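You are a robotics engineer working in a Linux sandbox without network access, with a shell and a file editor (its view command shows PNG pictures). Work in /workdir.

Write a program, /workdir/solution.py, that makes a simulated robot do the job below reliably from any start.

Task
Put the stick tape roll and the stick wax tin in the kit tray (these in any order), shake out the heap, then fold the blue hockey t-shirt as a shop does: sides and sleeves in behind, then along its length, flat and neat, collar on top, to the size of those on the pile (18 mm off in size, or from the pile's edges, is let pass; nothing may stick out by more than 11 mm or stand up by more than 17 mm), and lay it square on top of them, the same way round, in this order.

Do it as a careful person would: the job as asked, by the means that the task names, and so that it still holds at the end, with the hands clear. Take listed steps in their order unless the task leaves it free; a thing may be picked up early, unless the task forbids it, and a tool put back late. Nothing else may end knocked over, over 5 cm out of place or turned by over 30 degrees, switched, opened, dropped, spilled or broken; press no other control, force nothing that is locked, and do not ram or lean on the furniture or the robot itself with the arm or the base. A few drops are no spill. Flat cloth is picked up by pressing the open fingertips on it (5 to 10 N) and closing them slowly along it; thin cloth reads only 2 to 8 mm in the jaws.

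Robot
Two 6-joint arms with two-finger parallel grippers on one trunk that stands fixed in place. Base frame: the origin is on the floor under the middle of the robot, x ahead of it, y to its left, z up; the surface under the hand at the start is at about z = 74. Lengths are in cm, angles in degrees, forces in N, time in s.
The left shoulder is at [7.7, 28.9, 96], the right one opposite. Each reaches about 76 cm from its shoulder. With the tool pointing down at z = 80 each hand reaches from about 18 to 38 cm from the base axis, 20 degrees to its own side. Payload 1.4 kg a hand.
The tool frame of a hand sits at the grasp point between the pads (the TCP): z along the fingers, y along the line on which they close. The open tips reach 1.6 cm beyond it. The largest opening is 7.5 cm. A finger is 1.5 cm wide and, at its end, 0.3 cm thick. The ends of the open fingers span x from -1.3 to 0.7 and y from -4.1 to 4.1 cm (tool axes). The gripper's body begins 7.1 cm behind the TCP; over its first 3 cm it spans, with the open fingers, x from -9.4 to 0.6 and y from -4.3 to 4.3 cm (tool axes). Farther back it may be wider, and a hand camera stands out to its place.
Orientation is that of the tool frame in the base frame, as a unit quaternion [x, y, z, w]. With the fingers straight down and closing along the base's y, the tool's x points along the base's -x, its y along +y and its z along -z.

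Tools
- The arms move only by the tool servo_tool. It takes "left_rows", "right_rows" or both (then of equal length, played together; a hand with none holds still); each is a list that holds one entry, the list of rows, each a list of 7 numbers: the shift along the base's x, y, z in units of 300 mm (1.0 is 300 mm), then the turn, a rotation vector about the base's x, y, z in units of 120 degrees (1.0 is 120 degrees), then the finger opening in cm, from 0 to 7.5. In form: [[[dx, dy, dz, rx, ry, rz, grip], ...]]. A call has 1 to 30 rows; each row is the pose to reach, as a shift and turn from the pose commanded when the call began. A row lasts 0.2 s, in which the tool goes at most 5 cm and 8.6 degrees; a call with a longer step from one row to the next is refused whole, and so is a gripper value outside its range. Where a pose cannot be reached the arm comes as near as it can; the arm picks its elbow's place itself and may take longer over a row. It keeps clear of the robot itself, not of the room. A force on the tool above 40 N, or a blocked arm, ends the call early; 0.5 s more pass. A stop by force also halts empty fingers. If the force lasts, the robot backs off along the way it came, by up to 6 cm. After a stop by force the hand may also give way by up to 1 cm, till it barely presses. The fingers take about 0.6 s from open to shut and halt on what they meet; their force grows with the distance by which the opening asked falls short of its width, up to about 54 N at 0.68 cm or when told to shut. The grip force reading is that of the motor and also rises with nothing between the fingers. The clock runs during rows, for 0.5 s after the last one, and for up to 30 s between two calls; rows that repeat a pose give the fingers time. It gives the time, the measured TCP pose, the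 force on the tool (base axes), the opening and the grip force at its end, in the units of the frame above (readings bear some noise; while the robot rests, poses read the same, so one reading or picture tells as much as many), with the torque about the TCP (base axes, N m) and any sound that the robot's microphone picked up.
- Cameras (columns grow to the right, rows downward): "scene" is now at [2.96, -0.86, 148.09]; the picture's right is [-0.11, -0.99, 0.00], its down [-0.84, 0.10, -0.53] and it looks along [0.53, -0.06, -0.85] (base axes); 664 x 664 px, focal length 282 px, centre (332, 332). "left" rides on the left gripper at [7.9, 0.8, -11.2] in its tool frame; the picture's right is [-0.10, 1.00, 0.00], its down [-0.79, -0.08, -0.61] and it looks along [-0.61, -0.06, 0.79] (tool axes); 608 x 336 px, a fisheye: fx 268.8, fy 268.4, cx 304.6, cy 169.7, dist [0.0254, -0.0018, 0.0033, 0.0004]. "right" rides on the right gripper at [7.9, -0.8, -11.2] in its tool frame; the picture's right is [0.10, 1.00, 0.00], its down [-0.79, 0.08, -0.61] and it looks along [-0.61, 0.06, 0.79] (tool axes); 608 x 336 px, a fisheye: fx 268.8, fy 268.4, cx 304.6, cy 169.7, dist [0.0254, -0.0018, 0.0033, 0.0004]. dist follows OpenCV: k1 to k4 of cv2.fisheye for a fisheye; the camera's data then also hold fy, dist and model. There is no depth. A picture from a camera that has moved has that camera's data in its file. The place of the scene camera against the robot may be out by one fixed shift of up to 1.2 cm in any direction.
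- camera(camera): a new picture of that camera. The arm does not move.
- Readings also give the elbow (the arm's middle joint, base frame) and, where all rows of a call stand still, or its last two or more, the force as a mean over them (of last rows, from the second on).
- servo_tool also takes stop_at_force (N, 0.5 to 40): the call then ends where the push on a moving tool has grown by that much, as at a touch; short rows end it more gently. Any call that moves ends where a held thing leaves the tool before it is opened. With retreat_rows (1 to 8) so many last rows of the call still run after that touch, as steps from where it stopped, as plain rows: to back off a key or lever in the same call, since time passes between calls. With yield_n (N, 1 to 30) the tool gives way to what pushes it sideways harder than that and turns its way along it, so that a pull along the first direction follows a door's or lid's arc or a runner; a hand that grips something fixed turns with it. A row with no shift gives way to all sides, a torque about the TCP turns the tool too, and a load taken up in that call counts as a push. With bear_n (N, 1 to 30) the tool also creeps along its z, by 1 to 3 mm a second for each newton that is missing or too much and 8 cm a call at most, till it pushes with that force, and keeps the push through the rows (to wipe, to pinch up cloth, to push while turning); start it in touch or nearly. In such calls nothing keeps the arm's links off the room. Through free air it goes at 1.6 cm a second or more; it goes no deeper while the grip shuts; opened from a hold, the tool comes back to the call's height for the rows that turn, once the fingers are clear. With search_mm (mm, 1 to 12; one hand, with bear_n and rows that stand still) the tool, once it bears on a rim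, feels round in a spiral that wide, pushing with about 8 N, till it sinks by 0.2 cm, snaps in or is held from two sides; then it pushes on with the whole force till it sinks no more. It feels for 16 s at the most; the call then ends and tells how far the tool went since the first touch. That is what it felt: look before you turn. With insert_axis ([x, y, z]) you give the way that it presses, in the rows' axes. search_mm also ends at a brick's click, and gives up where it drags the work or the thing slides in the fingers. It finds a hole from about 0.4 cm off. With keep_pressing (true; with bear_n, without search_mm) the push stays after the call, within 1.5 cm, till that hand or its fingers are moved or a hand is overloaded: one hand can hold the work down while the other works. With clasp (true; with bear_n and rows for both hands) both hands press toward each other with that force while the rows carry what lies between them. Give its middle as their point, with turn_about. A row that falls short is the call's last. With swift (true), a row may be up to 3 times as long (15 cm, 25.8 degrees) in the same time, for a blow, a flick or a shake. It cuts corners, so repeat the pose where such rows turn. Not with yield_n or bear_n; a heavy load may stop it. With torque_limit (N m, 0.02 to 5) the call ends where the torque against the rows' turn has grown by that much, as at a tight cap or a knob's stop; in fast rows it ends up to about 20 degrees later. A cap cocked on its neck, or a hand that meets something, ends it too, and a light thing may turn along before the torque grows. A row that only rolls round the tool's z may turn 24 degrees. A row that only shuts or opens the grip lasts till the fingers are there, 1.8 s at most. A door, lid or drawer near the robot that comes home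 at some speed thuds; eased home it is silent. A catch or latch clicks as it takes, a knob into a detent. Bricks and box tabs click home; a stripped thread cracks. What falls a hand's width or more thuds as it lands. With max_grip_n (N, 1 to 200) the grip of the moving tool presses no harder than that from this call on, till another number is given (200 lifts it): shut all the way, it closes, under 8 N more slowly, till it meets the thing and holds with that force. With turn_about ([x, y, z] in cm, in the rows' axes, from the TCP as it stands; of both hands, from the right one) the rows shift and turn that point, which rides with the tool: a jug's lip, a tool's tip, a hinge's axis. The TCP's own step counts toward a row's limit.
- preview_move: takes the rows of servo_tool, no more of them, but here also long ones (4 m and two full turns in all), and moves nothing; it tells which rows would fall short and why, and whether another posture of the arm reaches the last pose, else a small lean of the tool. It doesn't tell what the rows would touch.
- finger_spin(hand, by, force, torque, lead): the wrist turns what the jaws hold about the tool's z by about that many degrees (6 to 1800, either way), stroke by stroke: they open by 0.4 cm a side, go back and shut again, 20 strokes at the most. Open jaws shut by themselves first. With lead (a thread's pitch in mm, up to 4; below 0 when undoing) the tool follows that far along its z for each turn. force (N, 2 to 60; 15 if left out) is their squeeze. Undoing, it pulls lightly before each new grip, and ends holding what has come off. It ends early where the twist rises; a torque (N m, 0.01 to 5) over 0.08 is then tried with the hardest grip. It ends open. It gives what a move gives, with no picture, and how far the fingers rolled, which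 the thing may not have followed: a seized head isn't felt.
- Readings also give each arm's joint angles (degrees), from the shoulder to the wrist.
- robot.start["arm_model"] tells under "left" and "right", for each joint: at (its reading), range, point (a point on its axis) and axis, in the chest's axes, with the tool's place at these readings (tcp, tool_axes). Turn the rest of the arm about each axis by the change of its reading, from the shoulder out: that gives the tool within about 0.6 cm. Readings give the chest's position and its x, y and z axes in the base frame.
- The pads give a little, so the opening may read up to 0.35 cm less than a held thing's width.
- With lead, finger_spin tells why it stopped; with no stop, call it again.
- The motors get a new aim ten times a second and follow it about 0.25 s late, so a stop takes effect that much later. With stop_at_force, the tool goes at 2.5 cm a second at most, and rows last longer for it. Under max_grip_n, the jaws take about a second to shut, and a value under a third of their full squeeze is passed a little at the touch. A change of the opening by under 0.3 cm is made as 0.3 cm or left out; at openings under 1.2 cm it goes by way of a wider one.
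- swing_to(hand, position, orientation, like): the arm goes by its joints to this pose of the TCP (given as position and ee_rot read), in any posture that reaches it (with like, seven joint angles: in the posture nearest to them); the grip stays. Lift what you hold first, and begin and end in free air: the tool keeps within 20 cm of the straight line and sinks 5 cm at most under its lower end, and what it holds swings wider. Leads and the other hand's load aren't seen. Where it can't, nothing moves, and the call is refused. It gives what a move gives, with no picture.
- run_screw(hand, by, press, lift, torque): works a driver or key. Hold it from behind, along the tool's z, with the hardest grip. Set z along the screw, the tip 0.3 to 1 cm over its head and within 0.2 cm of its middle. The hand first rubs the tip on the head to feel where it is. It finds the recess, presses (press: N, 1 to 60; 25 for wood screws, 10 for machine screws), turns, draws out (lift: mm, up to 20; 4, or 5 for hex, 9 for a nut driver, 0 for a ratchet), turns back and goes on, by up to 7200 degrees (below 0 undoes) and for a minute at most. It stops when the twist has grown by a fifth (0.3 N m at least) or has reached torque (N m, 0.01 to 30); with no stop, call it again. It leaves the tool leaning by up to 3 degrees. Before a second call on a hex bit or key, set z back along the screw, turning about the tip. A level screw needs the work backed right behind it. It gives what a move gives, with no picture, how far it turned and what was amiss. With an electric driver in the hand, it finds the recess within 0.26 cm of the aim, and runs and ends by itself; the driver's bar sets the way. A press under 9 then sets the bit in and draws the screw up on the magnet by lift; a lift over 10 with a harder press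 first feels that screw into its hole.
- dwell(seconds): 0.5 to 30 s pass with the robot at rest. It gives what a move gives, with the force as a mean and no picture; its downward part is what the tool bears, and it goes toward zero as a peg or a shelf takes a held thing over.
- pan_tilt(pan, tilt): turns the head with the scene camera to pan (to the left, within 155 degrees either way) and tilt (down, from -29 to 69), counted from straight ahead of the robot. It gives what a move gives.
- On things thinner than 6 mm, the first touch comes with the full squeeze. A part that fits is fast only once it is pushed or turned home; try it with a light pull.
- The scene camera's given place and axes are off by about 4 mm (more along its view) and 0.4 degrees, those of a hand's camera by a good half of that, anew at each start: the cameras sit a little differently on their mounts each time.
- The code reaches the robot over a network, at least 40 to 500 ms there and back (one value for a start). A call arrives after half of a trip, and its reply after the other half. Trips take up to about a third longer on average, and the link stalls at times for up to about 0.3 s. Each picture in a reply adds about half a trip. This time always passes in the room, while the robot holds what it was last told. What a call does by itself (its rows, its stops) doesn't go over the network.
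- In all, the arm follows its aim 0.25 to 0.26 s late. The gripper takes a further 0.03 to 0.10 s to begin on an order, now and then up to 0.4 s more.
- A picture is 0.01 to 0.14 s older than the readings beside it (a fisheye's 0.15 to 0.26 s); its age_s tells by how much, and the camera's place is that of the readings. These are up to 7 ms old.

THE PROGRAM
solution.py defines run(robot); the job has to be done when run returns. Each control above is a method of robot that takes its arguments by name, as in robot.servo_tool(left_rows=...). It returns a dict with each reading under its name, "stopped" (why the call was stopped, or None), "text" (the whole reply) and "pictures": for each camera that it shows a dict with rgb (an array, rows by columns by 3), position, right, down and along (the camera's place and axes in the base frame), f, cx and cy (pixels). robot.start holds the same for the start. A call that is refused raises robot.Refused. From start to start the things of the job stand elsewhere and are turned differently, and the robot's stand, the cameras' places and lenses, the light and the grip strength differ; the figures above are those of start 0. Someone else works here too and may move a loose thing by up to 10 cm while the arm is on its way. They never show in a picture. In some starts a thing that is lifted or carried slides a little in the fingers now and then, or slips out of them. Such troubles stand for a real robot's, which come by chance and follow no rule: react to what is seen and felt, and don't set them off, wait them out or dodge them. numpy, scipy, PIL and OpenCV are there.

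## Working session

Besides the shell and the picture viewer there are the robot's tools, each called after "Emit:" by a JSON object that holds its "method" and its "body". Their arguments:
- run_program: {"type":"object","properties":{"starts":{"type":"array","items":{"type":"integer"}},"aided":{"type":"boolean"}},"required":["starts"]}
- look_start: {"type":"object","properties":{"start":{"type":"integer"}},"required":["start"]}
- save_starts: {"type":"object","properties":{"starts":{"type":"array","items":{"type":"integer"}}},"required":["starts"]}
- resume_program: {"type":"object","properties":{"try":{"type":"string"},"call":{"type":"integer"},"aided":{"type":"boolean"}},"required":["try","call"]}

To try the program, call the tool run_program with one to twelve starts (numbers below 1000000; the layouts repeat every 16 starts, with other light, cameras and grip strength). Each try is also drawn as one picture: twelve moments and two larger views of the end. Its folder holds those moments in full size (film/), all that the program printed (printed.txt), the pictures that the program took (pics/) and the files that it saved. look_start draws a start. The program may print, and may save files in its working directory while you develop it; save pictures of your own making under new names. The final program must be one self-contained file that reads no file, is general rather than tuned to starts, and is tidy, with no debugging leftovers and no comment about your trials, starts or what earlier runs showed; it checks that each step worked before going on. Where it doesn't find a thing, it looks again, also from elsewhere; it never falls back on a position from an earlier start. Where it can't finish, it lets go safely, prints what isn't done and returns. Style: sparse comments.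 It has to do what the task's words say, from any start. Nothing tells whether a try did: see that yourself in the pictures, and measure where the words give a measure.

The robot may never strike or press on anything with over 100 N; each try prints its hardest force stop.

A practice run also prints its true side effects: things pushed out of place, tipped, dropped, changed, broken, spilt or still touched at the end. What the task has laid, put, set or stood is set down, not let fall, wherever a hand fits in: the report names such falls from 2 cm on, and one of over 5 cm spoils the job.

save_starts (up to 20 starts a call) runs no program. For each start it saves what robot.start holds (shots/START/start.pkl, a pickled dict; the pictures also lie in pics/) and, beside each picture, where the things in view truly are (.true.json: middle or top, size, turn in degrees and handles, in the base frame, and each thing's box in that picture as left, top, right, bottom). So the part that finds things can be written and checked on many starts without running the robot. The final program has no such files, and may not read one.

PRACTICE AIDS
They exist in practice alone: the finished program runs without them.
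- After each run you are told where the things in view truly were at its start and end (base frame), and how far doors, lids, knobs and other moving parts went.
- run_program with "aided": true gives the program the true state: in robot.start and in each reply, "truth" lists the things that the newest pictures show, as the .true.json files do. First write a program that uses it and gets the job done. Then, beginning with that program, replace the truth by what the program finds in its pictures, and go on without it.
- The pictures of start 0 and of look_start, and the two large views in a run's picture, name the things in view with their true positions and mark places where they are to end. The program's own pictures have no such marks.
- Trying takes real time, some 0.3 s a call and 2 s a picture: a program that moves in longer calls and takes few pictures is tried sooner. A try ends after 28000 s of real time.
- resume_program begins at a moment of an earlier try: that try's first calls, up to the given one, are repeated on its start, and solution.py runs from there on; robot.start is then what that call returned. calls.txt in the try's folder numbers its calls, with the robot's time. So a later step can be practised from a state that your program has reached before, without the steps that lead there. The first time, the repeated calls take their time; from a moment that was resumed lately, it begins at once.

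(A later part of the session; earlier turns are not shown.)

```bash
cd /workdir; cat dev/things.py dev/moves.py
```

```text
# ---------------------------------------------------------------- tape roll and wax tin

GRASP_Z = TABLE + 2.3
HEAD = (-18, 55)


def look_for(A, find):
    """find(view) in the usual view, then with the arms farther off, then with the head turned."""
    A.park()
    found = find(A.scene())
    if found is None:
        A.park(angle=85)
        for pan, tilt in (HEAD, (15, 50), (-45, 50), (0, 69), (-15, 35)):
            A.robot.pan_tilt(pan=pan, tilt=tilt)
            found = find(A.scene())
            if found is not None:
                break
        A.robot.pan_tilt(pan=HEAD[0], tilt=HEAD[1])
    return found


def choose_slot(tray, hand, taken):
    """A place in the tray, in its own axes, that leaves room for the other thing."""
    slots = np.array([(a, b) for a in np.arange(-4, 4.1, 0.5) for b in np.arange(-1.6, 1.7, 0.8)])
    far = stretch_to(hand, tray(*slots.T))
    cost = 0.4 * np.maximum(far - 61, 0) ** 2 + np.abs(slots[:, 1]) + 1.5 * np.maximum(np.abs(slots[:, 0]) - 3.5, 0)
    others = slots if taken is None else tray.local(taken)[None]
    total = cost[:, None] + (cost if taken is None else 0) + 2.0 * np.maximum(7.2 - norm(slots[:, None] - others), 0) ** 2
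    i, j = np.unravel_index(total.argmin(), total.shape)
    return slots[j if taken is None and far[j] > far[i] else i]


def holding_point(p, R, z):
    return xyz(p - 0.6 * R[:2, 2] + 0.3 * R[:2, 0], z)


def plan_carry(hand, p, target, obstacles):
    """Cost and tool axes for taking a round thing at p and for setting it down, still level, at target."""
    room, options = outside_by(obstacles), []
    for pitch in range(0, 46, 5):
        puts = [(tip, tool(radial(hand, target), pitch + tip)) for tip in (0, 5, 10, 15) if pitch + tip <= 50]
        puts = [(tip, R) for tip, R in puts if min(margin(hand, holding_point(target, R, GRASP_Z + h), R) for h in (0.5, 5)) >= 3]
        for off in range(-75, 76, 15) if puts else ():
            take = tool(radial(hand, p) + off, pitch)
            at = holding_point(p, take, GRASP_Z)
            if min(margin(hand, at + h * UP, take) for h in (0, 6)) >= 3:
                *fingers, camera = sample(room, to_cell([p + 4.2 * take[:2, 1], p - 4.2 * take[:2, 1], (at + take @ CAMERA)[:2]]), 9)
                cost = (0.1 * pitch + 0.6 * puts[0][0] + 0.03 * abs(off) + 4 * sum(max(2.0 - f, 0) for f in fingers)
                        + 0.15 * max(pitch - 25, 0) * max(4.0 - max(camera, 0), 0))
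                options.append((cost, take, puts[0][1]))
    return min(options, key=lambda o: o[0], default=None)


def take_round(A, hand, name, p, take):
    A.travel({hand: (holding_point(p + A.offset[hand], take, GRASP_Z + 5.5), take, 7.5)}, clear=TABLE + 14)
    for look in range(4):
        A.last = A.robot.dwell(seconds=0.5)
        seen = find_round(A.close_up(hand), name, A.edge - 1, p)
        if seen is None or norm(seen - p) > 3.2:
            raise Trouble(f'the {name} is not where it was')
        miss = holding_point(seen, take, GRASP_Z + 3.0) - A.pos(hand)
        log('  seen', seen - p, 'miss', miss)  # DEV
        if look and abs(miss @ take[:, 1]) < 0.4 and norm(miss) < 1.0:
            break
        A.move(hand, A.cmd[hand][0] + miss, n=3)
    A.offset[hand] = seen - p
    A.move(hand, A.cmd[hand][0] + miss - 3.0 * UP, n=4, stop_at_force=14)
    if A.pos(hand)[2] > GRASP_Z + 1.2:
        raise Trouble(f'a finger came down on the {name}')
    A.move(hand, grip=0, max_grip_n=36)
    state(A, hand, 'gripped')  # DEV
    if abs(A.width(hand) - ROUND[name][1]) > 0.8:
        raise Trouble(f'the {name} is not in the fingers')


def put_round(A, hand, name, slot, take, put):
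    size, level = ROUND[name][1], A.pos(hand)[2]
    for _ in range(3):
        over = holding_point(A.tray(*slot) + A.offset[hand], put, level + 5.5)
        A.travel({hand: (over, leaned(hand, over, put), 0)}, clear=level + 5.5)
        seen = find_tray(A.scene(), A.edge, A.tray)
        log('  tray', A.tray.o, A.tray.yaw, seen and (seen.o, seen.yaw))  # DEV
        if seen is not None and norm(seen(*slot) - A.tray(*slot)) < 1.5:
            break
        A.tray = look_for(A, lambda view: find_tray(view, A.edge)) or A.tray
        slot = slot if norm(A.tray(*slot) - over[:2]) < norm(A.tray(*-slot) - over[:2]) else -slot
        put = rot(UP, radial(hand, A.tray(*slot)) - yaw_of(put)) @ put
    rest = level + 0.5 + 2.5 * abs(take[2, 2] - put[2, 2])
    for share in (1, 0.4):
        if abs(A.width(hand) - size) > 1.0:
            raise Trouble(f'the {name} slipped out')
        low = holding_point(A.tray(*slot * share) + A.offset[hand], put, rest) + A.cmd[hand][0] - A.pos(hand)
        put = leaned(hand, low + 4.5 * UP, put, 1.0)
        A.move(hand, low + 4.5 * UP, put, n=2)
        A.move(hand, low, n=5, stop_at_force=10)
        state(A, hand, 'put')  # DEV
        if A.pos(hand)[2] < rest + 1.2:
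            break
        A.move(hand, xyz(A.cmd[hand][0], rest + 4.5), n=2)
    else:
        raise Trouble(f'the {name} does not go down in the tray')
    A.move(hand, grip=min(size + 1.0, 7.5), max_grip_n=200)
    over = A.cmd[hand][0] + 8 * UP - 2 * xyz(put[:, 2], 0)
    A.move(hand, over, leaned(hand, over, put), n=4)


def stow(A, name, p, taken):
    view = A.scene()
    obstacles = (view.plan('blue') | view.plan('yellow', TABLE + 2) | view.plan('teal', ROUND_TOP)
                 | view.plan('dark', ROUND_TOP - 1) & (GRID[..., 0] > A.edge))
    obstacles &= norm(GRID - p) > ROUND[name][1] / 2 + 1.2
    options = []
    for hand in SIDE:
        slot = choose_slot(A.tray, hand, taken)
        plan = plan_carry(hand, p, A.tray(*slot), obstacles)
        options += [(*plan, hand, slot)] if plan else []
    if not options:
        raise Trouble(f'no arm reaches both the {name} and the tray')
    _, take, put, hand, slot = min(options, key=lambda o: o[0])
    log(name, hand, p, slot, 'take', take[:, 2], 'put', put[:, 2])  # DEV
    try:
        take_round(A, hand, name, p, take)
        put_round(A, hand, name, slot, take, put)
    except Trouble:
        if A.grip[hand] == 0:
            if A.width(hand) > 2:
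                A.travel({hand: (holding_point(p + A.offset[hand], take, GRASP_Z + 1.5), take, 0)}, clear=GRASP_Z + 5.5)
                A.move(hand, xyz(A.cmd[hand][0], GRASP_Z), n=3, stop_at_force=10)
            A.move(hand, grip=7.5, max_grip_n=200)
        raise


def stow_both(A):
    """Returns the names of the things that are not seen in the tray."""
    for attempt in range(9):
        A.tray = look_for(A, lambda view: find_tray(view, A.edge))
        places = {name: look_for(A, lambda view: find_round(view, name, A.edge)) for name in ROUND}
        places = {name: p for name, p in places.items() if p is not None and A.tray}
        inside = {name: p for name, p in places.items() if distance_to_box(A.tray, np.subtract(TRAY, ROUND[name][1]), p) < 0.5}
        left = [name for name in places if name not in inside]
        log('things', A.tray and A.tray.o, places)  # DEV
        if len(inside) == len(ROUND) or attempt == 8 or (attempt > 1 and not left):
            return [name for name in ROUND if name not in inside]
        try:
            if left:
                name = left[attempt % len(left)]
                stow(A, name, places[name], next(iter(inside.values()), None))
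        except Trouble as trouble:
            print('Trying again:', trouble)
            log('TROUBLE', trouble)  # DEV


# ---------------------------------------------------------------- handling cloth

HOVER = 2.8
OPENING = 2.6
PITCHES = (0, 6, -6, 12, -12, 18, -18, 24, 29, 33, 37, 40, 43)


def can_stand(A, hand, p, R, spare=0.0):
    """Whether the fingertips can come down at p, and spare cm farther out."""
    at = xyz(p + A.offset[hand], TABLE) - TIP * R[:, 2]
    camera = at + R @ CAMERA
    if A.tray and camera[2] < TABLE + 7 and distance_to_box(A.tray, TRAY, camera) < 3.5:
        return False
    return all(margin(hand, at + d, R) >= 2.5 for d in (xyz(spare * dirv(radial(hand, at)), 0), HOVER * UP - [1.4, 0, 0]))


def stance(A, hand, points, yaw, slack=40):
    """Cost and tool axes for the fingertips to stand level at the points, closing across the line of yaw or nearly."""
    points, found = np.reshape(points, (-1, 2)), [(math.inf, None)]
    for off in range(-slack, slack + 1, 10):
        for facing in (yaw + off, yaw + off + 180):
            turned = abs(wrap(facing - radial(hand, points.mean(0))))
            for pitch, spare in ((pitch, spare) for spare in (2.0, 0.7) for pitch in PITCHES if turned < 112):
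                R = tool(facing, pitch)
                if all(can_stand(A, hand, p, R, spare) for p in points):
                    gap = min(gap_between(**{hand: (xyz(p + A.offset[hand], TABLE) - TIP * R[:, 2], R), OTHER[hand]: A.cmd[OTHER[hand]]})
                              for p in points)
                    cost = abs(off) * min(1, 45 / slack) ** 2 + 0.8 * abs(pitch) + 0.1 * turned - 15 * spare + 20 * max(3 - gap, 0)
                    found.append((cost, R))
                    break
    return min(found, key=lambda f: f[0])


def pitch_of(R):
    return math.degrees(math.asin(R[:2, 2] @ dirv(yaw_of(R))))


def sight(A, hand, p, R, mask, height):
    """Learns how far from the scene camera's places the hand finds the cloth. A low view tells little about distance."""
    shift, misfit = shift_of_outline(A.close_up(hand), mask, p, A.offset[hand], height + A.floor[hand])
    log('  outline', hand, 'at', p, 'was', A.offset[hand], 'now', shift, 'misfit', misfit, 'pitch', pitch_of(R), 'yaw', yaw_of(R))  # DEV
    if misfit > 0.9 or norm(shift) > 6:
        raise Trouble('the t-shirt is not where it was')
    facing = dirv(yaw_of(R))
    A.offset[hand] = shift + facing * (facing @ (A.offset[hand] - shift)) * np.clip((pitch_of(R) - 10) / 45, 0, 0.65)


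def touch(A, hand, p, R, opening, mask=None, thick=0.3, force=6):
    """Sets the open fingertips on the cloth; with a mask, the hand's camera corrects the place first."""
    if R is None:
        raise Trouble('the cloth is out of reach')
    over = xyz(p + A.offset[hand], TABLE + thick + HOVER) - TIP * R[:, 2]
    if norm(over - A.cmd[hand][0]) < 6:
        A.move(hand, over, R, opening, n=2)
    else:
        A.travel({hand: (over, R, opening)}, clear=TABLE + 10)
    if mask is not None:
        sight(A, hand, p, R, mask, thick)
    steeper = (tool(yaw_of(R), pitch) for pitch in np.arange(pitch_of(R), 47, 2))
    R = next((R2 for R2 in steeper if can_stand(A, hand, p, R2, 1.2)), R)
    aim = xyz(p + A.offset[hand] - 1.8 * R[:2, 2], TABLE + A.floor[hand] + 0.6)
    low = A.tip(hand) + aim - A.felt_tip(hand) - TIP * R[:, 2]
    before = A.last[hand + '_ft_force'][2]
    A.play({hand: [(low + lift * UP, R, opening) for lift in (1.2 + thick, 0.6, 0)]})
    for _ in range(3):
        A.play({hand: [A.now(hand)] * 4}, bear_n=force)
        if A.last[hand + '_ft_force'][2] - before > 0.4 * force:
            break
    A.floor[hand] = float(np.clip(A.felt_tip(hand)[2] - TABLE - 0.2, -0.3, 1.2))
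    state(A, hand, 'touch'); log('    off aim', (A.felt_tip(hand) - aim))  # DEV


def holds(A, hand):
    return A.grip[hand] == 0 and 0.03 < A.width(hand) < 2.5


def pinch(A, hand, p, yaw, inward, mask, opening=OPENING, slack=40, thick=0.3):
    """Pinches the cloth at p, farther inward and wider after a miss. Returns the point that the inner finger took."""
    usual = A.offset[hand]
    for miss in range(3):
        R = stance(A, hand, p, yaw, slack)[1]
        touch(A, hand, p, R, opening, mask, thick, 6 + miss)
        at, R = A.cmd[hand]
        openings = [*np.arange(opening - 0.6, 1.25, -0.6), 0, 0]
        A.play({hand: [(at + 0.02 * (-1) ** i * UP, R, g) for i, g in enumerate(openings)]}, bear_n=6 + miss)
        if A.width(hand) > 1.2:
            A.move(hand, grip=0, n=3)
        state(A, hand, 'closed')  # DEV
        if holds(A, hand):
            A.offset[hand] = (A.offset[hand] + usual) / 2
            return p + R[:2, 1] * np.sign(R[:2, 1] @ inward) * opening / 2
        A.move(hand, grip=opening)
        p, opening = p + 0.6 * unit(inward), opening + 0.6
    raise Trouble('the cloth does not come up in the fingers')


def make_way(A, hand, shift=(0, 0)):
    """Raises what the hand holds a little and leans the wrist out of the other arm's way."""
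    p, R = A.cmd[hand]
    A.move(hand, *giving_way(hand, p + xyz(shift, 2.0), tool(yaw_of(R)), 28), n=3)


def check_hold(A, hands):
    if not all(holds(A, h) for h in hands):
        raise Trouble('the cloth has slipped from the fingers')


def carry(A, paths, step=3.5):
    if not A.glide(paths, step):
        if max(norm(A.felt_tip(h) - points[-1]) for h, (points, _) in paths.items()) > 2.5:
            raise Trouble('the move with the cloth was cut short')
    check_hold(A, paths)


def nudge(A, shifts, step=1.5):
    carry(A, {h: ([A.tip(h) + shift], A.cmd[h][1]) for h, shift in shifts.items()}, step)


def to_height(A, hand, height):
    return UP * (TABLE + A.floor[hand] + height - A.felt_tip(hand)[2])


def let_go(A, onward, opening=2.5):
    """Opens, strokes on along the given shifts to uncurl the cloth's end, and lifts."""
    rows = {}
    for h, shift in onward.items():
        tip, R = A.tip(h), A.cmd[h][1]
        way = [tip + xyz(shift, 0) * k + UP * z for k, z in ((0.5, 0.1), (1, 0.4), (1.2, 3), (1.2, 7))]
        rows[h] = [(*A.cmd[h], opening)] + [(*tip_pose(h, p, R, 1.0), opening) for p in way]
    A.play(kept_apart(rows) if len(rows) == 2 else rows)


def slide(A, start, end):
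    """Presses on the folded cloth at start and draws it over the table to end."""
    options = {h: stance(A, h, through([start, start, end], n=3).tolist() + [start], heading(end - start), 30) for h in SIDE}
    hand = min(options, key=lambda h: options[h][0])
    touch(A, hand, start, options[hand][1], 7.0, force=4)
    at, R = A.cmd[hand]
    A.play({hand: [(at + xyz(shift, 0), R, 7.0) for shift in through([(0, 0), end - start + 1.5 * unit(end - start)], 1.8)]}, bear_n=4)
    state(A, hand, 'slid'); log('    wanted', end + A.offset[hand])  # DEV
    A.play({hand: [(*tip_pose(hand, A.tip(hand) + z * UP, R, 1.0), 7.0) for z in (2, 6)]})
    A.park()
```

```bash
cd /workdir; cat dev/fold.py
```

```text
# ---------------------------------------------------------------- folding

HALF = {'left': 9.7, 'right': 10.1}
HELD = {'left': (1.6, 15.4), 'right': (33.8, 21.9)}
SHOULDER = 47.4


def beyond(value, limit):
    return np.maximum(value - limit, 0)


def strain(hand, points, height=0.0):
    """How awkward it is for the fingertips to be at the points."""
    points = np.reshape(points, (-1, 2))
    far = stretch_to(hand, points)
    over = beyond(far, 58 + height)
    return float((over + 0.5 * over ** 2 + 4 * beyond(22 + 0.4 * np.clip(far - 44, 0, 16), points[:, 0])).sum())


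def crowding(box, size, points, room):
    short = 0.0 if box is None else float(beyond(room, distance_to_box(box, size, points).min()))
    return 3 * short + 1.5 * short ** 2


def side_cost(A, G, s, spare=0.0):
    """For taking up the side s of the t-shirt at G: the left hand has the hem corner, the right the cuff."""
    hem, cuff = G(1.5 - spare, s * 16.7), G(33.2, s * 23.1)
    return (strain('left', hem, -5) + strain('right', cuff, 1.5) + 6 * beyond(A.edge + 1.5, min(hem[0], cuff[0]))
            + crowding(A.tray, TRAY, np.array([hem, cuff]), 5) + crowding(A.pile, PILE, np.array([hem, cuff]), 5))


def turned_in_cost(A, G, s):
    return sum(strain(h, G(a, s * (2 * HALF[h] - b - 1.5)), 3) for h, (a, b) in HELD.items())


def shoulder_pull(A, G):
    """How far the strip at G has to slide toward its hem for both hands to reach its shoulders, and at what cost."""
    def cost(pull):
        hem = G(-pull, np.array([-10, 10]))[:, 0]
        return (sum(strain(h, G(SHOULDER - 1 - pull, s * 9.5), -1) for h, s in SIDE.items())
                + beyond(A.edge - 13, hem.mean()) ** 1.5 + 0.15 * pull)

    pull = min(range(0, 45, 2), key=cost)
    return pull, cost(pull)


def rolling_place(A, G):
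    """How far along its length the strip at G has to move for the last fold, and at what cost."""
    def cost(ahead):
        return (sum(strain(h, G(ahead + 44, s * 8.3), 12) + strain(h, G(ahead + 3, s * 8.3), -8) for h, s in SIDE.items())
                + 0.6 * (beyond(A.edge + 0.5, G(ahead, np.array([-10, 10]))[:, 0]) ** 1.5).sum() + 0.03 * ahead)

    ahead = min(range(-20, 36), key=cost)
    return ahead, cost(ahead)


def strip_cost(A, G):
    pull, awkward = shoulder_pull(A, G)
    awkward += rolling_place(A, G)[1]
    rim = np.concatenate([G(np.arange(-pull, 52, 3.0), b) for b in (-10.4, 10.4)])
    return awkward + crowding(A.tray, TRAY, rim, 2.5) + crowding(A.pile, PILE, rim, 2.5)


def best_frame(cost, starts):
    def score(q):
        return -cost(Frame(q, q[2]))

    q, value = max((climb(score, q, (2, 3, 4), 3) for q in sorted(starts, key=score)[-3:]), key=lambda f: f[1])
    return Frame(q, q[2]), -value


def place_for_folding(A, F):
    """Where to draw the open t-shirt by its left side, so that all the folds are within reach."""
    def cost(G):
        return (strain('right', G(33.8, 19.4), 13) + turned_in_cost(A, G, 1) + side_cost(A, G, -1, 1.0) + turned_in_cost(A, G, -1)
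                + strip_cost(A, G) + 6 * beyond(A.edge + 0.5, G(0, 10)[0]) + 0.1 * norm(G.o - F.o) + 0.25 * abs(G.yaw - F.yaw))

    return best_frame(cost, [(A.edge + x, y, yaw) for x in (2, 5, 8) for y in range(-16, 5, 4) for yaw in (-24, -16, -8, 0)])


def make_room(A, F, mask):
    """Draws the open t-shirt to the right if its left cuff is out of reach."""
    def cost(G):
        return side_cost(A, G, 1) + 0.4 * norm(G.o - F.o) + crowding(A.pile, PILE, G(*SHIRT.T), 1.5)

    G = min((Frame(F(-back, -right), F.yaw) for right in range(14) for back in range(right // 3 + 1)), key=cost)
    log('room', G.o - F.o, cost(F), cost(G))  # DEV
    if cost(F) - cost(G) < 6:
        return False
    way = unit(F.local(G.o))
    pinch(A, 'right', F(25.3 - 16.7 * way[0] / way[1], -16.7), F.yaw, F.v, mask)
    carry(A, {'right': ([A.tip('right') + xyz((G.o - F.o) * k, 1.2) for k in (0.2, 1)], A.cmd['right'][1])}, 1.5)
    let_go(A, {'right': -2 * F.v})
    return True


def take_side(A, F, mask, s):
    """Returns the points of the t-shirt that the hands hold, as (a, distance from the middle line)."""
    cuff = Frame(F(32.6, s * 24.23), F.yaw + s * 28)
    seam = [p for p in F(np.arange(1.5, 10), np.full(9, s * 16.7)) if p[0] > A.edge + 0.5]
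    corner = next((p for p in seam if stance(A, 'left', p - 0.5, F.yaw + s * 25, 50)[1] is not None), F(10, s * 16.7))
    held = {'left': pinch(A, 'left', corner, F.yaw + s * 25, F.u - 2 * s * F.v, mask, slack=50)}
    make_way(A, 'left', -s * F.v)
    held['right'] = pinch(A, 'right', cuff(0, -s * 1.3), cuff.yaw, -s * cuff.v, mask)
    return {h: F.local(p) * [1, s] for h, p in held.items()}


def turn_in(A, G, s, held, start, aim):
    """Folds the held side over, the hands' cameras telling how wide the flap is. start: hand -> way points so far."""
    paths = {}
    for (h, (a, b)), crest, slant in zip(held.items(), (5.0, 8.5), (OPT.get('slant', 20), 28)):
        end = G(a + 0.4, s * (2 * aim[h] - b + 2.7), 2.6 + A.floor[h]) + xyz(A.offset[h], 0)
        first = start[h][-1]
        arch = [xyz(first + (end - first) * t, max(TABLE + A.floor[h] + crest * k, first[2] * (t < 0.6)))
                for t, k in ((0.1, 0.5), (0.28, 0.9), (0.5, 1), (0.78, 0.72))]
        paths[h] = ([*arch, end], facing_within(h, end, G.yaw - s * slant))
    carry(A, paths, 3.0)
    facts(A, 'held', True)  # DEV
    for look in range(2):
        shifts = {}
        for h, (a, b) in held.items():
            view, tip, z = A.close_up(h), A.felt_tip(h)[:2], 0.6 + A.floor[h]
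            flap = middling(cloth_ends(view, tip + np.arange(-5, 4.1)[:, None] * G.u, s * G.v, z, 17))
            wide = 0.75 * (look == 0) if flap is None else b - 1.5 - flap - aim[h]
            if h == 'left':
                hem = middling(cloth_ends(view, tip - s * np.arange(2.5, 6)[:, None] * G.v, -G.u, z - 0.3, 8))
                along = 0.0 if hem is None else np.clip(a + 0.4 - hem, -3, 3)
            log('  flap', h, 'held', a, b, 'flap', flap, 'wide', wide, 'hem', hem)  # DEV
            shifts[h] = xyz(along * G.u - s * G.v * np.clip(1.8 * wide, -3, 6), 0) + to_height(A, h, 2.0)
        if look and max(map(norm, shifts.values())) < 1.0:
            break
        nudge(A, shifts)
    let_go(A, {h: -OPT.get('brush', 2.5) * s * G.v for h in SIDE})
    for h in SIDE: A.close_up(h)  # DEV
    A.park()


def fold_side(A, F, mask, s, aim, G=None):
    """Turns in the side s, after drawing the t-shirt by it from F to G."""
    held = take_side(A, F, mask, s)
    if G is not None:
        ends = {h: G(a, s * (b - 0.22 * z), z) + xyz(A.offset[h], 0) for (h, (a, b)), z in zip(held.items(), (4.0, 11.5))}
        carry(A, {h: ([xyz(0.8 * A.tip(h) + 0.2 * end, end[2]), end], tool(G.yaw)) for h, end in ends.items()}, 2.0)
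        facts(A, 'drawn', True)  # DEV
    turn_in(A, G or F, s, held, {h: [A.tip(h)] for h in SIDE}, aim)


def look_at_shirt(A, folded=0, near=None):
    A.park()
    view = A.scene()
    mask = view.cloth(0.4)
    F, misfit = fit_shirt(mask, folded, near)
    facts(A, 'shirt'); log('FIT', folded, F.o, F.yaw, misfit)  # DEV
    return view, mask, F


def second_aim(view, F, s):
    """Half widths for the second fold that make up for the first, which is on the side s."""
    aim = {}
    for h, stations in zip(SIDE, (np.arange(1.5, 12), np.arange(28.0, 44))):
        first = middling(cloth_ends(view, F(stations, 0 * stations), s * F.v, 0.8, 22))
        aim[h] = HALF[h] - 0.3 * (h == 'left') + (0 if first is None else np.clip(HALF[h] - first, -1.5, 1.5))
    log('   first', cloth_ends(view, F(np.arange(1.5, 48, 3), np.zeros(16)), s * F.v, 0.8, 22), aim)  # DEV
    return aim


def fold_sides(A):
    view, mask, F = look_at_shirt(A)
    if make_room(A, F, mask):
        view, mask, F = look_at_shirt(A)
    G, cost = place_for_folding(A, F)
    log('place', G.o, G.yaw, cost, shoulder_pull(A, G))  # DEV
    fold_side(A, F, mask, 1, {'left': HALF['left'] - 1.0, 'right': HALF['right'] - 0.3}, G)
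    view, mask, F = look_at_shirt(A, 1, G.yaw)
    fold_side(A, F, mask, -1, second_aim(view, F, 1))
    return F


def look_at_strip(A, yaw):
    mask = A.scene().cloth(0.9)
    points = GRID[mask]
    if points[:, 0].min() < A.edge + 1 and abs(yaw) < 60:
        F = Frame(points.mean(0), yaw)
        points = points[F.local(points)[:, 0] > F.local(points[points[:, 0] < A.edge + 1])[:, 0].max() + 1]
    F, length, sides = oblong(points, yaw)
    facts(A, 'strip'); log('STRIP', F.o, F.yaw, length, '\n', sides.T, np.diff(sides).T)  # DEV
    return mask, Frame(F(length - 48.6, 0), F.yaw)


def take_shoulders(A, F):
    for _ in range(3):
        mask, F = look_at_strip(A, F.yaw)
        pull = shoulder_pull(A, F)[0]
        log('pull', pull)  # DEV
        if pull < 3:
            break
        a = next(a for a in range(6, 60) if F(a - pull, 0)[0] > max(A.edge + 2.5, 24))
        slide(A, F(a, 0), F(a - pull, 0))
    points = GRID[mask]
    for h, s in SIDE.items():
        out = dirv(F.yaw + s * 58)
        pinch(A, h, points[np.argsort(points @ out)[-6:]].mean(0) - OPT.get('inset', 1.6) * out, F.yaw - s * 32, -out, mask, OPT.get('corner', 3.0), 20, 0.9)
    return F


def fold_length(A, F):
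    """Draws the strip back onto the table and rolls its upper half over the lower, low enough to keep the sleeves in."""
    held = {h: F.local(A.felt_tip(h) - xyz(A.offset[h], 0)) for h in SIDE}
    span = (held['left'][1] - held['right'][1]) / 2 - 0.2
    mid = (held['left'][1] + held['right'][1]) / 2

    def over(G, way, face=85):
        return {h: ([G(a, s * span, z + A.floor[h]) + xyz(A.offset[h], 0) for a, z in way],
                    facing_within(h, G(way[-1][0], s * span), G.yaw - s * face)) for h, s in SIDE.items()}

    draw = max(rolling_place(A, Frame(F(0, mid), F.yaw))[0], 1)
    H = Frame(F(draw, mid), F.yaw)
    carry(A, over(H, [(held['left'][0] - draw + 1, 3), (44, 8)], 32), 2.5)
    points = GRID[A.scene().cloth()]
    a = H.local(points)[:, 0]
    seen, _, sides = oblong(points[(a > 4) & (a < 22)], F.yaw)
    facts(A, 'ahead'); log('HEM', 'draw', draw, H.o, seen.o, seen.yaw, 'span', span, '\n', sides.T)  # DEV
    if abs(seen.yaw - F.yaw) < 14 and abs(H.local(seen.o)[1]) < 6:
        H = Frame(seen(-4, 0), seen.yaw)
    carry(A, over(H, [(35, 7.5), (24, 7.5)]), 3.5)
    carry(A, over(H, [(14, 8), (6.5, 7.5)]), 3.5)
    for look in range(2):
        to_hem, to_side = {}, []
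        for h, s in SIDE.items():
            view, tip, z = A.close_up(h), A.felt_tip(h)[:2], 0.6 + A.floor[h]
            hem = middling(cloth_ends(view, tip - s * np.arange(0.0, 4)[:, None] * H.v, -H.u, z, 12))
            to_hem[h] = H.local(tip - A.offset[h])[0] if hem is None else hem
            to_side.append(middling(cloth_ends(view, tip - (to_hem[h] - np.arange(0.7, 3, 0.5))[:, None] * H.u, s * H.v, z, 6)))
            log('  sights', h, hem, to_side[-1], H.local(tip - A.offset[h]))  # DEV
        sideways = 0.0 if None in to_side else np.clip((to_side[0] - to_side[1]) / 2, -2.5, 2.5)
        if look: break  # DEV
        ends = {h: A.tip(h) + xyz(H.u * (OPT.get('short', 3.2) - to_hem[h]) + H.v * sideways, 0) for h in SIDE}
        carry(A, {h: ([end, end + to_height(A, h, 2.8)], A.cmd[h][1]) for h, end in ends.items()}, 1.5)
    facts(A, 'down', True)  # DEV
    let_go(A, {h: -OPT.get('brush', 2.5) * H.u for h in SIDE})
    for h in SIDE: A.close_up(h)  # DEV
    A.park()
    return H.yaw + 180
```

```bash
cd /workdir; cat dev/tow.py dev/dbg.py dev/e8.py dev/mock.py
```

```text
# ---------------------------------------------------------------- onto the pile

def towing_path(A, start, goal, trail):
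    """The hand's places and headings that take the point trailing it from start to goal, each (point, heading)."""
    t = np.linspace(0, 1, 41)
    distance = norm(goal[0] - start[0])

    def roll(q):
        headings = np.interp(t, np.linspace(0, 1, 9), [start[1], *q[1:], goal[1]])
        steps = dirv((headings[1:] + headings[:-1]) / 2) * q[0] / 40
        points = start[0] + np.r_[[[0, 0]], np.cumsum(steps, 0)]
        return points + trail * dirv(headings), headings, points

    def residuals(q):
        hand, headings, points = roll(q)
        late = 1 + 2 * np.clip(1.5 - (1 - t[1:]) * distance / 16, 0, 1)
        return np.r_[6 * (points[-1] - goal[0]), 2 * beyond(stretch_to('right', hand), 70), 0.15 * (q[0] - distance),
                     0.06 * late * np.diff(headings), beyond(min(A.edge + 8, start[0][0]), points[:, 0])]

    bearing = goal[1] + wrap(heading(goal[0] - start[0]) - goal[1])
    guess = np.interp(np.arange(1, 8), (0, 3, 5, 8), (start[1], bearing, bearing, goal[1]))
    return roll(least_squares(residuals, [distance, *guess], bounds=([0] + [-720] * 7, 720)).x)


def tow(A, yaw):
    A.park('right', angle=85)
    view = A.scene()
    pile, mask = find_pile(view) or A.pile, view.cloth(1.2)
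    F, length, sides = oblong(GRID[mask], yaw)
    size = (length, float(np.median(np.diff(sides))))
    facts(A, 'packet'); log('PACKET', F.o, F.yaw, size, 'print', print_area(view, mask, 2.0), 'pile', pile.o, pile.yaw, '\n', sides.T)  # DEV
    held = np.array([1.5 - length / 2, np.median(sides[:3, 0]) + 1.5])
    reach, slant = norm(held), heading(held)
    trail = reach + 77 / reach
    corner = F(length / 2 + held[0], held[1])
    pinch(A, 'right', corner, F.yaw + slant, -dirv(F.yaw + slant), mask, OPT.get('tow', 5.0), 20, 1.2)
    F = Frame(F(length / 2, 0), F.yaw)
    twist = wrap(yaw_of(A.cmd['right'][1]) - F.yaw - slant)

    goal = Frame(pile(0.5, 0), pile.yaw + 1.6)

    def trailing(P, lead=0.0):
        return P(*held) - trail * dirv(P.yaw + slant - lead), P.yaw + slant - lead

    def ground(points):
        drape = PILE_TOP * np.clip(1.15 - distance_to_box(pile, PILE, points) / 8, 0, 1)
        return np.maximum(drape, A.felt_tip('right')[2] - TABLE - 1.2 - 0.4 * norm(points - F(*held)))

    for stop in OPT.get('stops', (32, 15, 7, 0)):
        hand, headings, points = towing_path(A, trailing(F), trailing(goal, 3.5), trail)
        left = np.linspace(1, 0, len(points)) * norm(np.diff(points, axis=0)).sum()
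        n = max(int((left >= stop).sum()), 2)
        hand += A.tip('right')[:2] - hand[0]
        hand = base_of('right') + (hand - base_of('right')) * np.minimum(1, 71 / stretch_to('right', hand))[:, None]
        lift = np.clip(np.maximum((14 - distance_to_box(pile, PILE, hand)) / 9, (stretch_to('right', hand) - 56) / 10), 0, 1)
        z = TABLE + A.floor['right'] + 1.8 + lift * np.interp(left, (3, 14), (PILE_TOP, OPT.get('lift', 5.5)))
        way = through(np.c_[hand, z, headings / 20][:n], 3.0)
        rows = [(*tip_pose('right', p[:3], facing_within('right', p, 20 * p[3] + twist), 3), 0) for p in way]
        A.play({'right': rows})
        check_hold(A, ['right'])
        guess = Frame(points[n - 1] + (trail - reach) * dirv(headings[n - 1]), headings[n - 1] - slant)
        F = guess
        F, cover = fit_packet(A.scene(), guess, size, ground)
        if cover < 0.6 or abs(F.yaw - guess.yaw) > 35:
            F = guess
        facts(A, 'tow'); state(A, 'right', 'tow'); log('TOW', stop, 'guess', goal.local(guess.o), guess.yaw - goal.yaw, 'seen', goal.local(F.o), F.yaw - goal.yaw, 'cover', cover)  # DEV
    for _ in range(2):
        along, across = Frame(F.o, F.yaw + slant).local(goal.o)
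        share = (trail - reach) / trail
        swing = (across * share + math.radians(goal.yaw - F.yaw) * trail * 0.35) / (share ** 2 + 0.35)
        shift = Frame((0, 0), F.yaw + slant)(np.clip(0.8 * along, -2.5, 0.0), 0.8 * swing)
        if norm(shift) < 0.5 or cover < 0.6:
            break
        nudge(A, {'right': xyz(shift * min(1, 4 / norm(shift)), 0)})
        F, cover = fit_packet(A.scene(), F, size, ground)
        log('TRIM', shift, 'seen', goal.local(F.o), F.yaw - goal.yaw, 'cover', cover)  # DEV
    A.close_up('right')  # DEV
    let_go(A, {'right': (0, 0)}, 3.5)
    A.park(angle=85)
    F, cover = fit_packet(A.scene(), F, size, ground=lambda points: np.full(len(points), PILE_TOP))
    facts(A, 'end'); log('END', goal.local(F.o), F.yaw - goal.yaw, cover)  # DEV
    A.travel({'right': (*tip_pose('right', xyz(pile.o + 2 * dirv(radial('right', pile.o)), TABLE + 20), tool(radial('right', pile.o), -10)), 7.5)}); A.close_up('right'); A.park(angle=85)  # DEV


import os, time, traceback
LOG = open('log.txt', 'a') if __name__ != 'lib' else None
T0 = time.time()
START = int(os.getcwd().split('start')[-1].split('_')[0]) if 'start' in os.getcwd() else 0


def log(*a):
    with np.printoptions(precision=1, suppress=True, linewidth=200):
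        print(*[round(x, 2) if isinstance(x, float) else x for x in a], file=LOG, flush=True)


def state(A, hand, tag=''):
    r = A.last
    log(f"{tag:8s} t={r['clock']:.1f} real={time.time() - T0:.0f}", hand, 'tip', A.felt_tip(hand), 'cmd', A.tip(hand), 'F', r[hand + '_ft_force'], 'w', r[hand + '_width'], 'gf', r[hand + '_grasp_force'], r['stopped'] or '')


def facts(A, tag='', shoot=False):
    if shoot:
        A.picture('scene')
    sh = [t for t in getattr(A, 'truth', None) or [] if 'blue' in t['name']]
    if sh:
        pts = np.array(sh[0]['own_corners'] + [sh[0]['neck']])
        log('  PTS', tag, f"t={A.last['clock']:.0f}", ' '.join('%s(%.1f,%.1f,%.1f)' % (n, *p) for n, p in zip('hR hL sL sR nk'.split(), pts)), 'top', sh[0]['top_z'])


import pickle
RUN = int(os.getcwd().split('/')[-1][:3]) if os.getcwd().split('/')[-1][:3].isdigit() else 0


class Counted:
    def __init__(self, robot, n=0):
        self.r, self.n, self.start, self.Refused = robot, n, robot.start, robot.Refused

    def __getattr__(self, name):
        def call(**k):
            self.n += 1
            return getattr(self.r, name)(**k)
        return call


def mark(A, name, *args):
    d = {k: v for k, v in A.__dict__.items() if k not in ('robot', 'last')}
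    flat = lambda v: ('F', v.o, v.yaw) if hasattr(v, 'yaw') else v
    pickle.dump(({k: flat(v) for k, v in d.items()}, [flat(v) for v in args]), open(f'mark_{A.robot.n}.pkl', 'wb'))
    log('MARK', name, A.robot.n)
    return args[0] if args else None


def restore(robot, run, n):
    A = Arms(Counted(robot, n))
    d, args = pickle.load(open(f'/workdir/runs/{run}/mark_{n}.pkl', 'rb'))
    full = lambda v: Frame(*v[1:]) if isinstance(v, tuple) and isinstance(v[0], str) else v
    A.__dict__.update({k: full(v) for k, v in d.items()})
    return (A, *map(full, args))


OPT = {}


def run(robot):
    A = Arms(Counted(robot))
    try:
        A.park(angle=85)
        A.robot.pan_tilt(pan=HEAD[0], tilt=HEAD[1])
        view = A.scene()
        A.edge, A.pile = find_edge(view), find_pile(view)
        log('edge', A.edge, OPT)
        log('left out', stow_both(A))
        F = mark(A, 'strip', fold_sides(A))
        F = mark(A, 'shoulders', take_shoulders(A, F))
        tow(A, mark(A, 'packet', fold_length(A, F)))
    except Exception:
        log(traceback.format_exc())
        facts(A, 'fail', True)
"""Rough stand-in: one-layer PBD cloth without self contact, drawn into synthetic pictures."""
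exec(open('/workdir/dev/all.py').read().replace("__name__='lib'","_main=__name__; __name__='lib'"))
import pickle, runpy, shutil
from matplotlib_free import inside_poly
class Refused(Exception): pass
H=2.0
def mesh():
    rim=through([*SHIRT,SHIRT[0]],0.1); idx={}; P=[]; tris=[]; quads=[]
    def pt(i,j):
        if (i,j) not in idx:
            p=np.array([i*H,j*H*1.014])
            if not inside_poly(p,SHIRT): p=rim[norm(rim-p).argmin()]
            idx[i,j]=len(P); P.append(p)
        return idx[i,j]
    for i in range(26):
        for j in range(-15,15):
            if inside_poly(np.array([(i+.5)*H,(j+.5)*H*1.014]),SHIRT):
                q=[pt(i,j),pt(i+1,j),pt(i+1,j+1),pt(i,j+1)]; quads.append(q); tris+=[q[:3],[q[0],q[2],q[3]]]
    E={}
    for q in quads:
        for k in range(4): E[tuple(sorted((q[k],q[(k+1)%4])))]=(1,0.6)
        E[tuple(sorted((q[0],q[2])))]=(0.6,0.1); E[tuple(sorted((q[1],q[3])))]=(0.6,0.1)
    for (i,j),k in idx.items():
        for o in ((i+2,j),(i,j+2)):
            if o in idx and ((i+o[0])//2,(j+o[1])//2) in idx: E[k,idx[o]]=(0.5,0.002)
    P=np.array(P); cols=[]
    for (a,b),k in E.items():
        for used,l in cols:
            if a not in used and b not in used: break
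        else: used,l=set(),[]; cols.append((used,l))
        used|={a,b}; l.append((a,b,norm(P[a]-P[b]),*k))
    return P,np.array(tris),[(c[:,0].astype(int),c[:,1].astype(int),c[:,2],c[:,3]/2,c[:,4]/2) for c in (np.array(l) for _,l in cols)]
UV,TRI,COLS=mesh()
tc=UV[TRI].mean(1); PRINT=((abs(tc[:,0]-37.5)<1.6)&(abs(tc[:,1])<6))|((abs(tc[:,0]-32)<4)&(abs(tc[:,1])<1.5))
MARK=[norm(UV-p).argmin() for p in ((0,-18.25),(0,18.25),(38.6,27.4),(38.6,-27.4),(48.4,0))]
class Mock:
    Refused=Refused
    def __init__(s,i):
        s.rng=np.random.default_rng(i); s.start=pickle.load(open(f'/workdir/shots/{i%16}/start.pkl','rb')); s.t=0; s.n=0
        s.st={h:[np.array(s.start[h+'_position']),Rot.from_quat(s.start[h+'_ee_rot']).as_matrix(),7.5] for h in SIDE}
        s.cam=parked(i); V=View(s.cam,arms=PARK); s.E=find_edge(V)-1; s.pile=find_pile(V); s.tray=find_tray(V,s.E)
        m=V.cloth(0.4); F,r=fit_shirt(m); s.hold={}; s.force={h:0 for h in SIDE}
        s.shift=np.r_[s.rng.normal(0,0.6,2),0]
        s.X=F(*UV.T,0.2); s.V=0*s.X; s.order=np.zeros(len(UV)); s.awake=0
        if r>1:
            c=GRID[m].mean(0); X=np.c_[UV-[25,0],0*UV[:,0]]@Rot.random(random_state=i).as_matrix().T
            s.X=X*0.0+xyz(c,TABLE+30)+X; k=s.rng.integers(len(UV)); s.hold['x']=([k],np.zeros((1,3)))
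            for z in [*[135]*8,*np.linspace(135,76,25)]: s.awake=2; s.step({'x':xyz(c+s.rng.normal(0,1.2,2),z)})
            del s.hold['x']; s.awake=4
            for _ in range(4): s.step({})
    def step(s,tips):
        if s.hold: s.awake=3
        if s.awake<=0: return
        s.awake-=1; N=50; dt=0.2/N; X,V=s.X,s.V
        goals=[(np.array(ix),X[ix].copy(),tips[h]+off) for h,(ix,off) in s.hold.items()]
        w=np.ones(len(X))
        for ix,_,_ in goals: w[ix]=0
        W=[(w[a]/np.maximum(w[a]+w[b],1)*2,w[b]/np.maximum(w[a]+w[b],1)*2) for a,b,*_ in COLS]
        for k in range(N):
            V[:,2]-=500*dt; X0=X; X=X+V*dt
            for ix,a,b in goals: X[ix]=a+(b-a)*(k+1)/N
            for (a,b,L,ks,kc),(wa,wb) in zip(COLS,W):
                d=X[b]-X[a]; n=np.sqrt((d*d).sum(1))+1e-9; e=1-L/n; e*=np.where(e>0,ks,kc)
                X[a]+=d*(e*wa)[:,None]; X[b]-=d*(e*wb)[:,None]
            l=np.abs(s.pile.local(X)); g=TABLE+0.2+PILE_TOP*np.clip(np.minimum(PILE[0]/2+1-l[:,0],PILE[1]/2+1-l[:,1])/1.0,0,1)
            pen=np.where((X[:,0]>s.E)&(X0[:,2]>TABLE-0.5),g-X[:,2],0).clip(0)*w
            X[:,2]+=pen; d=X[:,:2]-X0[:,:2]; X[:,:2]-=d*np.minimum(1,0.45*np.minimum(pen,0.05)/(norm(d)+1e-9))[:,None]
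            side=(X[:,0]>s.E)&(X0[:,2]<=TABLE-0.5)&(X[:,2]<TABLE)&(X[:,2]>TABLE-4); X[side,0]=s.E
            X[:,2]=X[:,2].clip(0); V=(X-X0)/dt*0.97; V[:,2]=np.where(pen>0.05,0,V[:,2])
        s.X,s.V=X,V; up=X[:,2]>g+1.2; s.order[up]=s.t+X[up,2]*0.01
    def rep(s,stopped=None):
        X=s.X.round(1); r={'stopped':stopped,'clock':s.t,'pictures':{},'text':'','truth':[dict(name='blue',own_corners=X[MARK[:4]].tolist(),neck=X[MARK[4]].tolist(),top_z=X[:,2].max())]}
        for h,(p,R,g) in s.st.items():
            r[h+'_position']=p.round(2).tolist(); r[h+'_ee_rot']=Rot.from_matrix(R).as_quat().tolist(); r[h+'_width']=g if g>0 else 0.3*(h in s.hold); r[h+'_ft_force']=[0,0,s.force[h]]; r[h+'_grasp_force']=50 if g==0 else 0
        return r
    def servo_tool(s,**k):
        hs=[h for h in SIDE if h+'_rows' in k]; n=len(k[hs[0]+'_rows'][0]); assert 1<=n<=30; m=3 if k.get('swift') else 1
        base={h:list(s.st[h]) for h in hs}
        for h in hs:
            s.force[h]=k.get('bear_n',0)
            if k.get('bear_n',0)>1:
                p,R,_=base[h]; tip=p+TIP*R[:,2]; z=TABLE+0.3+PILE_TOP*(distance_to_box(s.pile,PILE,tip)<=0); s.st[h][0]=base[h][0]=p+(-UP*(tip[2]-z) if 'insert_axis' in k else R[:,2]*(tip[2]-z)/-R[2,2])
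        for j in range(n):
            for h in hs:
                r=k[h+'_rows'][0][j]; p0,R0,_=base[h]; pp,RR,g=s.st[h]
                p=p0+np.array(r[:3])*30; R=Rot.from_rotvec(np.radians(np.array(r[3:6])*120)).as_matrix()@R0
                assert norm(p-pp)<=5*m and np.degrees(norm(turn_between(RR,R)))<=8.6*m
                q=ik(h,p,R)[0]; dq=np.abs(q-ik(h,pp,RR)[0]).max()
                if margin(h,p,R)<-1 or dq>35*m: print(f'  t={s.t:.0f} {h} row {j}/{n} margin {margin(h,p,R):.1f} p',p,'q',q.round(),'dq',round(dq))
                cam=p+R@CAMERA
                if cam[0]>s.E and cam[2]<TABLE+2.5+3.5*(distance_to_box(s.tray,TRAY,cam)<2)+4*(distance_to_box(s.pile,PILE,cam)<2): print(f'  t={s.t:.0f} {h} camera low',cam)
                s.st[h]=[p,R,r[6]]; tip=pp+TIP*RR[:,2]
                if r[6]==0 and g>0:
                    d=(s.X-tip)@RR; ix=np.where((abs(d[:,0])<1.3)&(abs(d[:,1])<2.0)&(abs(s.X[:,2]-tip[2])<3))[0]
                    if len(ix): s.hold[h]=(ix,(s.X[ix]-tip)*[0.6,0.6,0])
                elif r[6]>0 and 'bear_n' in k and norm((p-pp)[:2])>0.2 and h not in s.hold:
                    ix=np.arange(len(s.X)) if len(hs)==1 else np.where(norm((s.X-tip)[:,:2])<6)[0]; s.hold[h]=(ix,s.X[ix]-tip)
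                elif r[6]>0 and 'bear_n' not in k: s.hold.pop(h,None)
            gap=gap_between(*[s.st[h] for h in SIDE])
            if gap<1: print(f'  t={s.t:.0f} arms gap {gap:.1f}',*[s.st[h][0] for h in SIDE])
            s.t+=0.2; s.step({h:p+TIP*R[:,2] for h,(p,R,g) in s.st.items()})
            if 'stop_at_force' in k and len(s.hold)==2:
                a,b=(s.hold[h][0] for h in SIDE)
                if norm(s.X[a].mean(0)-s.X[b].mean(0))>1.04*norm(UV[a][:,None]-UV[b]).min()+1: return s.rep('force')
        for _ in range(3): s.t+=0.2; s.step({h:p+TIP*R[:,2] for h,(p,R,g) in s.st.items()})
        return s.rep()
    def dwell(s,seconds): s.t+=seconds; return s.rep()
    def pan_tilt(s,**k): return s.rep()
    def camera(s,camera):
        if camera=='scene': pic=dict(s.cam); true=dict(pic,position=pic['position']+s.shift)
        else:
            p,R,g=s.st[camera]; pic=dict(s.start['pictures'][camera]); p0,R0=hand_pose(pic,camera)
            pic.update({k:R@R0.T@pic[k] for k in ('right','down','along')},position=p+R@R0.T@(pic['position']-p0)); true=pic
        V=View.__new__(View); V.pic=true; img=np.full(pic['rgb'].shape,(70,55,45),np.uint8)
        def poly(P,c,step=None):
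            P=through([*P,P[0]],step) if step else P
            cv2.fillPoly(img,[np.round(V.pixel(P)*8).astype(np.int32)],c,cv2.LINE_8,3)
        poly(np.array([(s.E,70,74),(110,70,74),(110,-120,74),(s.E,-120,74.)]),(200,200,196),2)
        for F,size,hs,c in ((s.tray,TRAY,(0,3.5),(220,190,30)),(s.pile,PILE,(0,2),(110,110,115)),(s.pile,PILE,(2.5,3.8),(160,35,35))): img[V.covered(box_corners(F,size,hs))]=c
        for a,size in ((4,(3,12)),(-2,(9,3))): img[V.covered(box_corners(Frame(s.pile(a,0),s.pile.yaw),size,(4.1,4.1)))]=230
        T=s.X[TRI]; nrm=np.cross(T[:,1]-T[:,0],T[:,2]-T[:,0]); front=(nrm*(true['position']-T[:,0])).sum(1)<0; o=s.order[TRI].mean(1)
        rank=o.argsort().argsort()/len(o); px=np.round(V.pixel(T)*8).astype(np.int32)
        for i in np.argsort(o+1e3*np.maximum(T[:,:,2].mean(1)-80,0)):
            if T[i,0,2]>TABLE-0.5 or T[i,0,0]<s.E: cv2.fillConvexPoly(img,px[i],(225,225,225) if front[i] and PRINT[i] else tuple(int(c*(0.85+0.25*front[i]+0.1*rank[i])) for c in (60,100,170)),cv2.LINE_8,3)
        img[V.behind_arms({h:s.st[h][:2] for h in SIDE}) if camera=='scene' else grown(V.behind_fingers(*s.st[camera])&(V.covered(np.array([p+R@v for v in ((-15,-9,2),(-15,9,2),(2,-9,2),(2,9,2),(-9,-9,-9),(-9,9,-9))]))),-3)]=60
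        pic['rgb']=img; s.n+=1; f=f'pics/{s.n:03d}_{camera}'
        Image.fromarray(img).save(f+'.png'); json.dump({k:(v.tolist() if isinstance(v,np.ndarray) else v) for k,v in pic.items() if k!='rgb'},open(f+'.json','w'))
        r=s.rep(); r['pictures']={camera:pic}; return r
if _main=='__main__':
    for i in map(int,sys.argv[1:]):
        d=f'/workdir/runs/mock_start{i}'; shutil.rmtree(d,True); os.makedirs(d+'/pics'); os.chdir(d)
        g=runpy.run_path('/workdir/solution.py'); G=g['run'].__globals__; m=Mock(i)
        def things(A): A.tray=find_tray(A.scene(),A.edge); return []
        G['stow_both']=things; t=time.time(); g['run'](m); print('start',i,'time',round(m.t),'real',round(time.time()-t))
```

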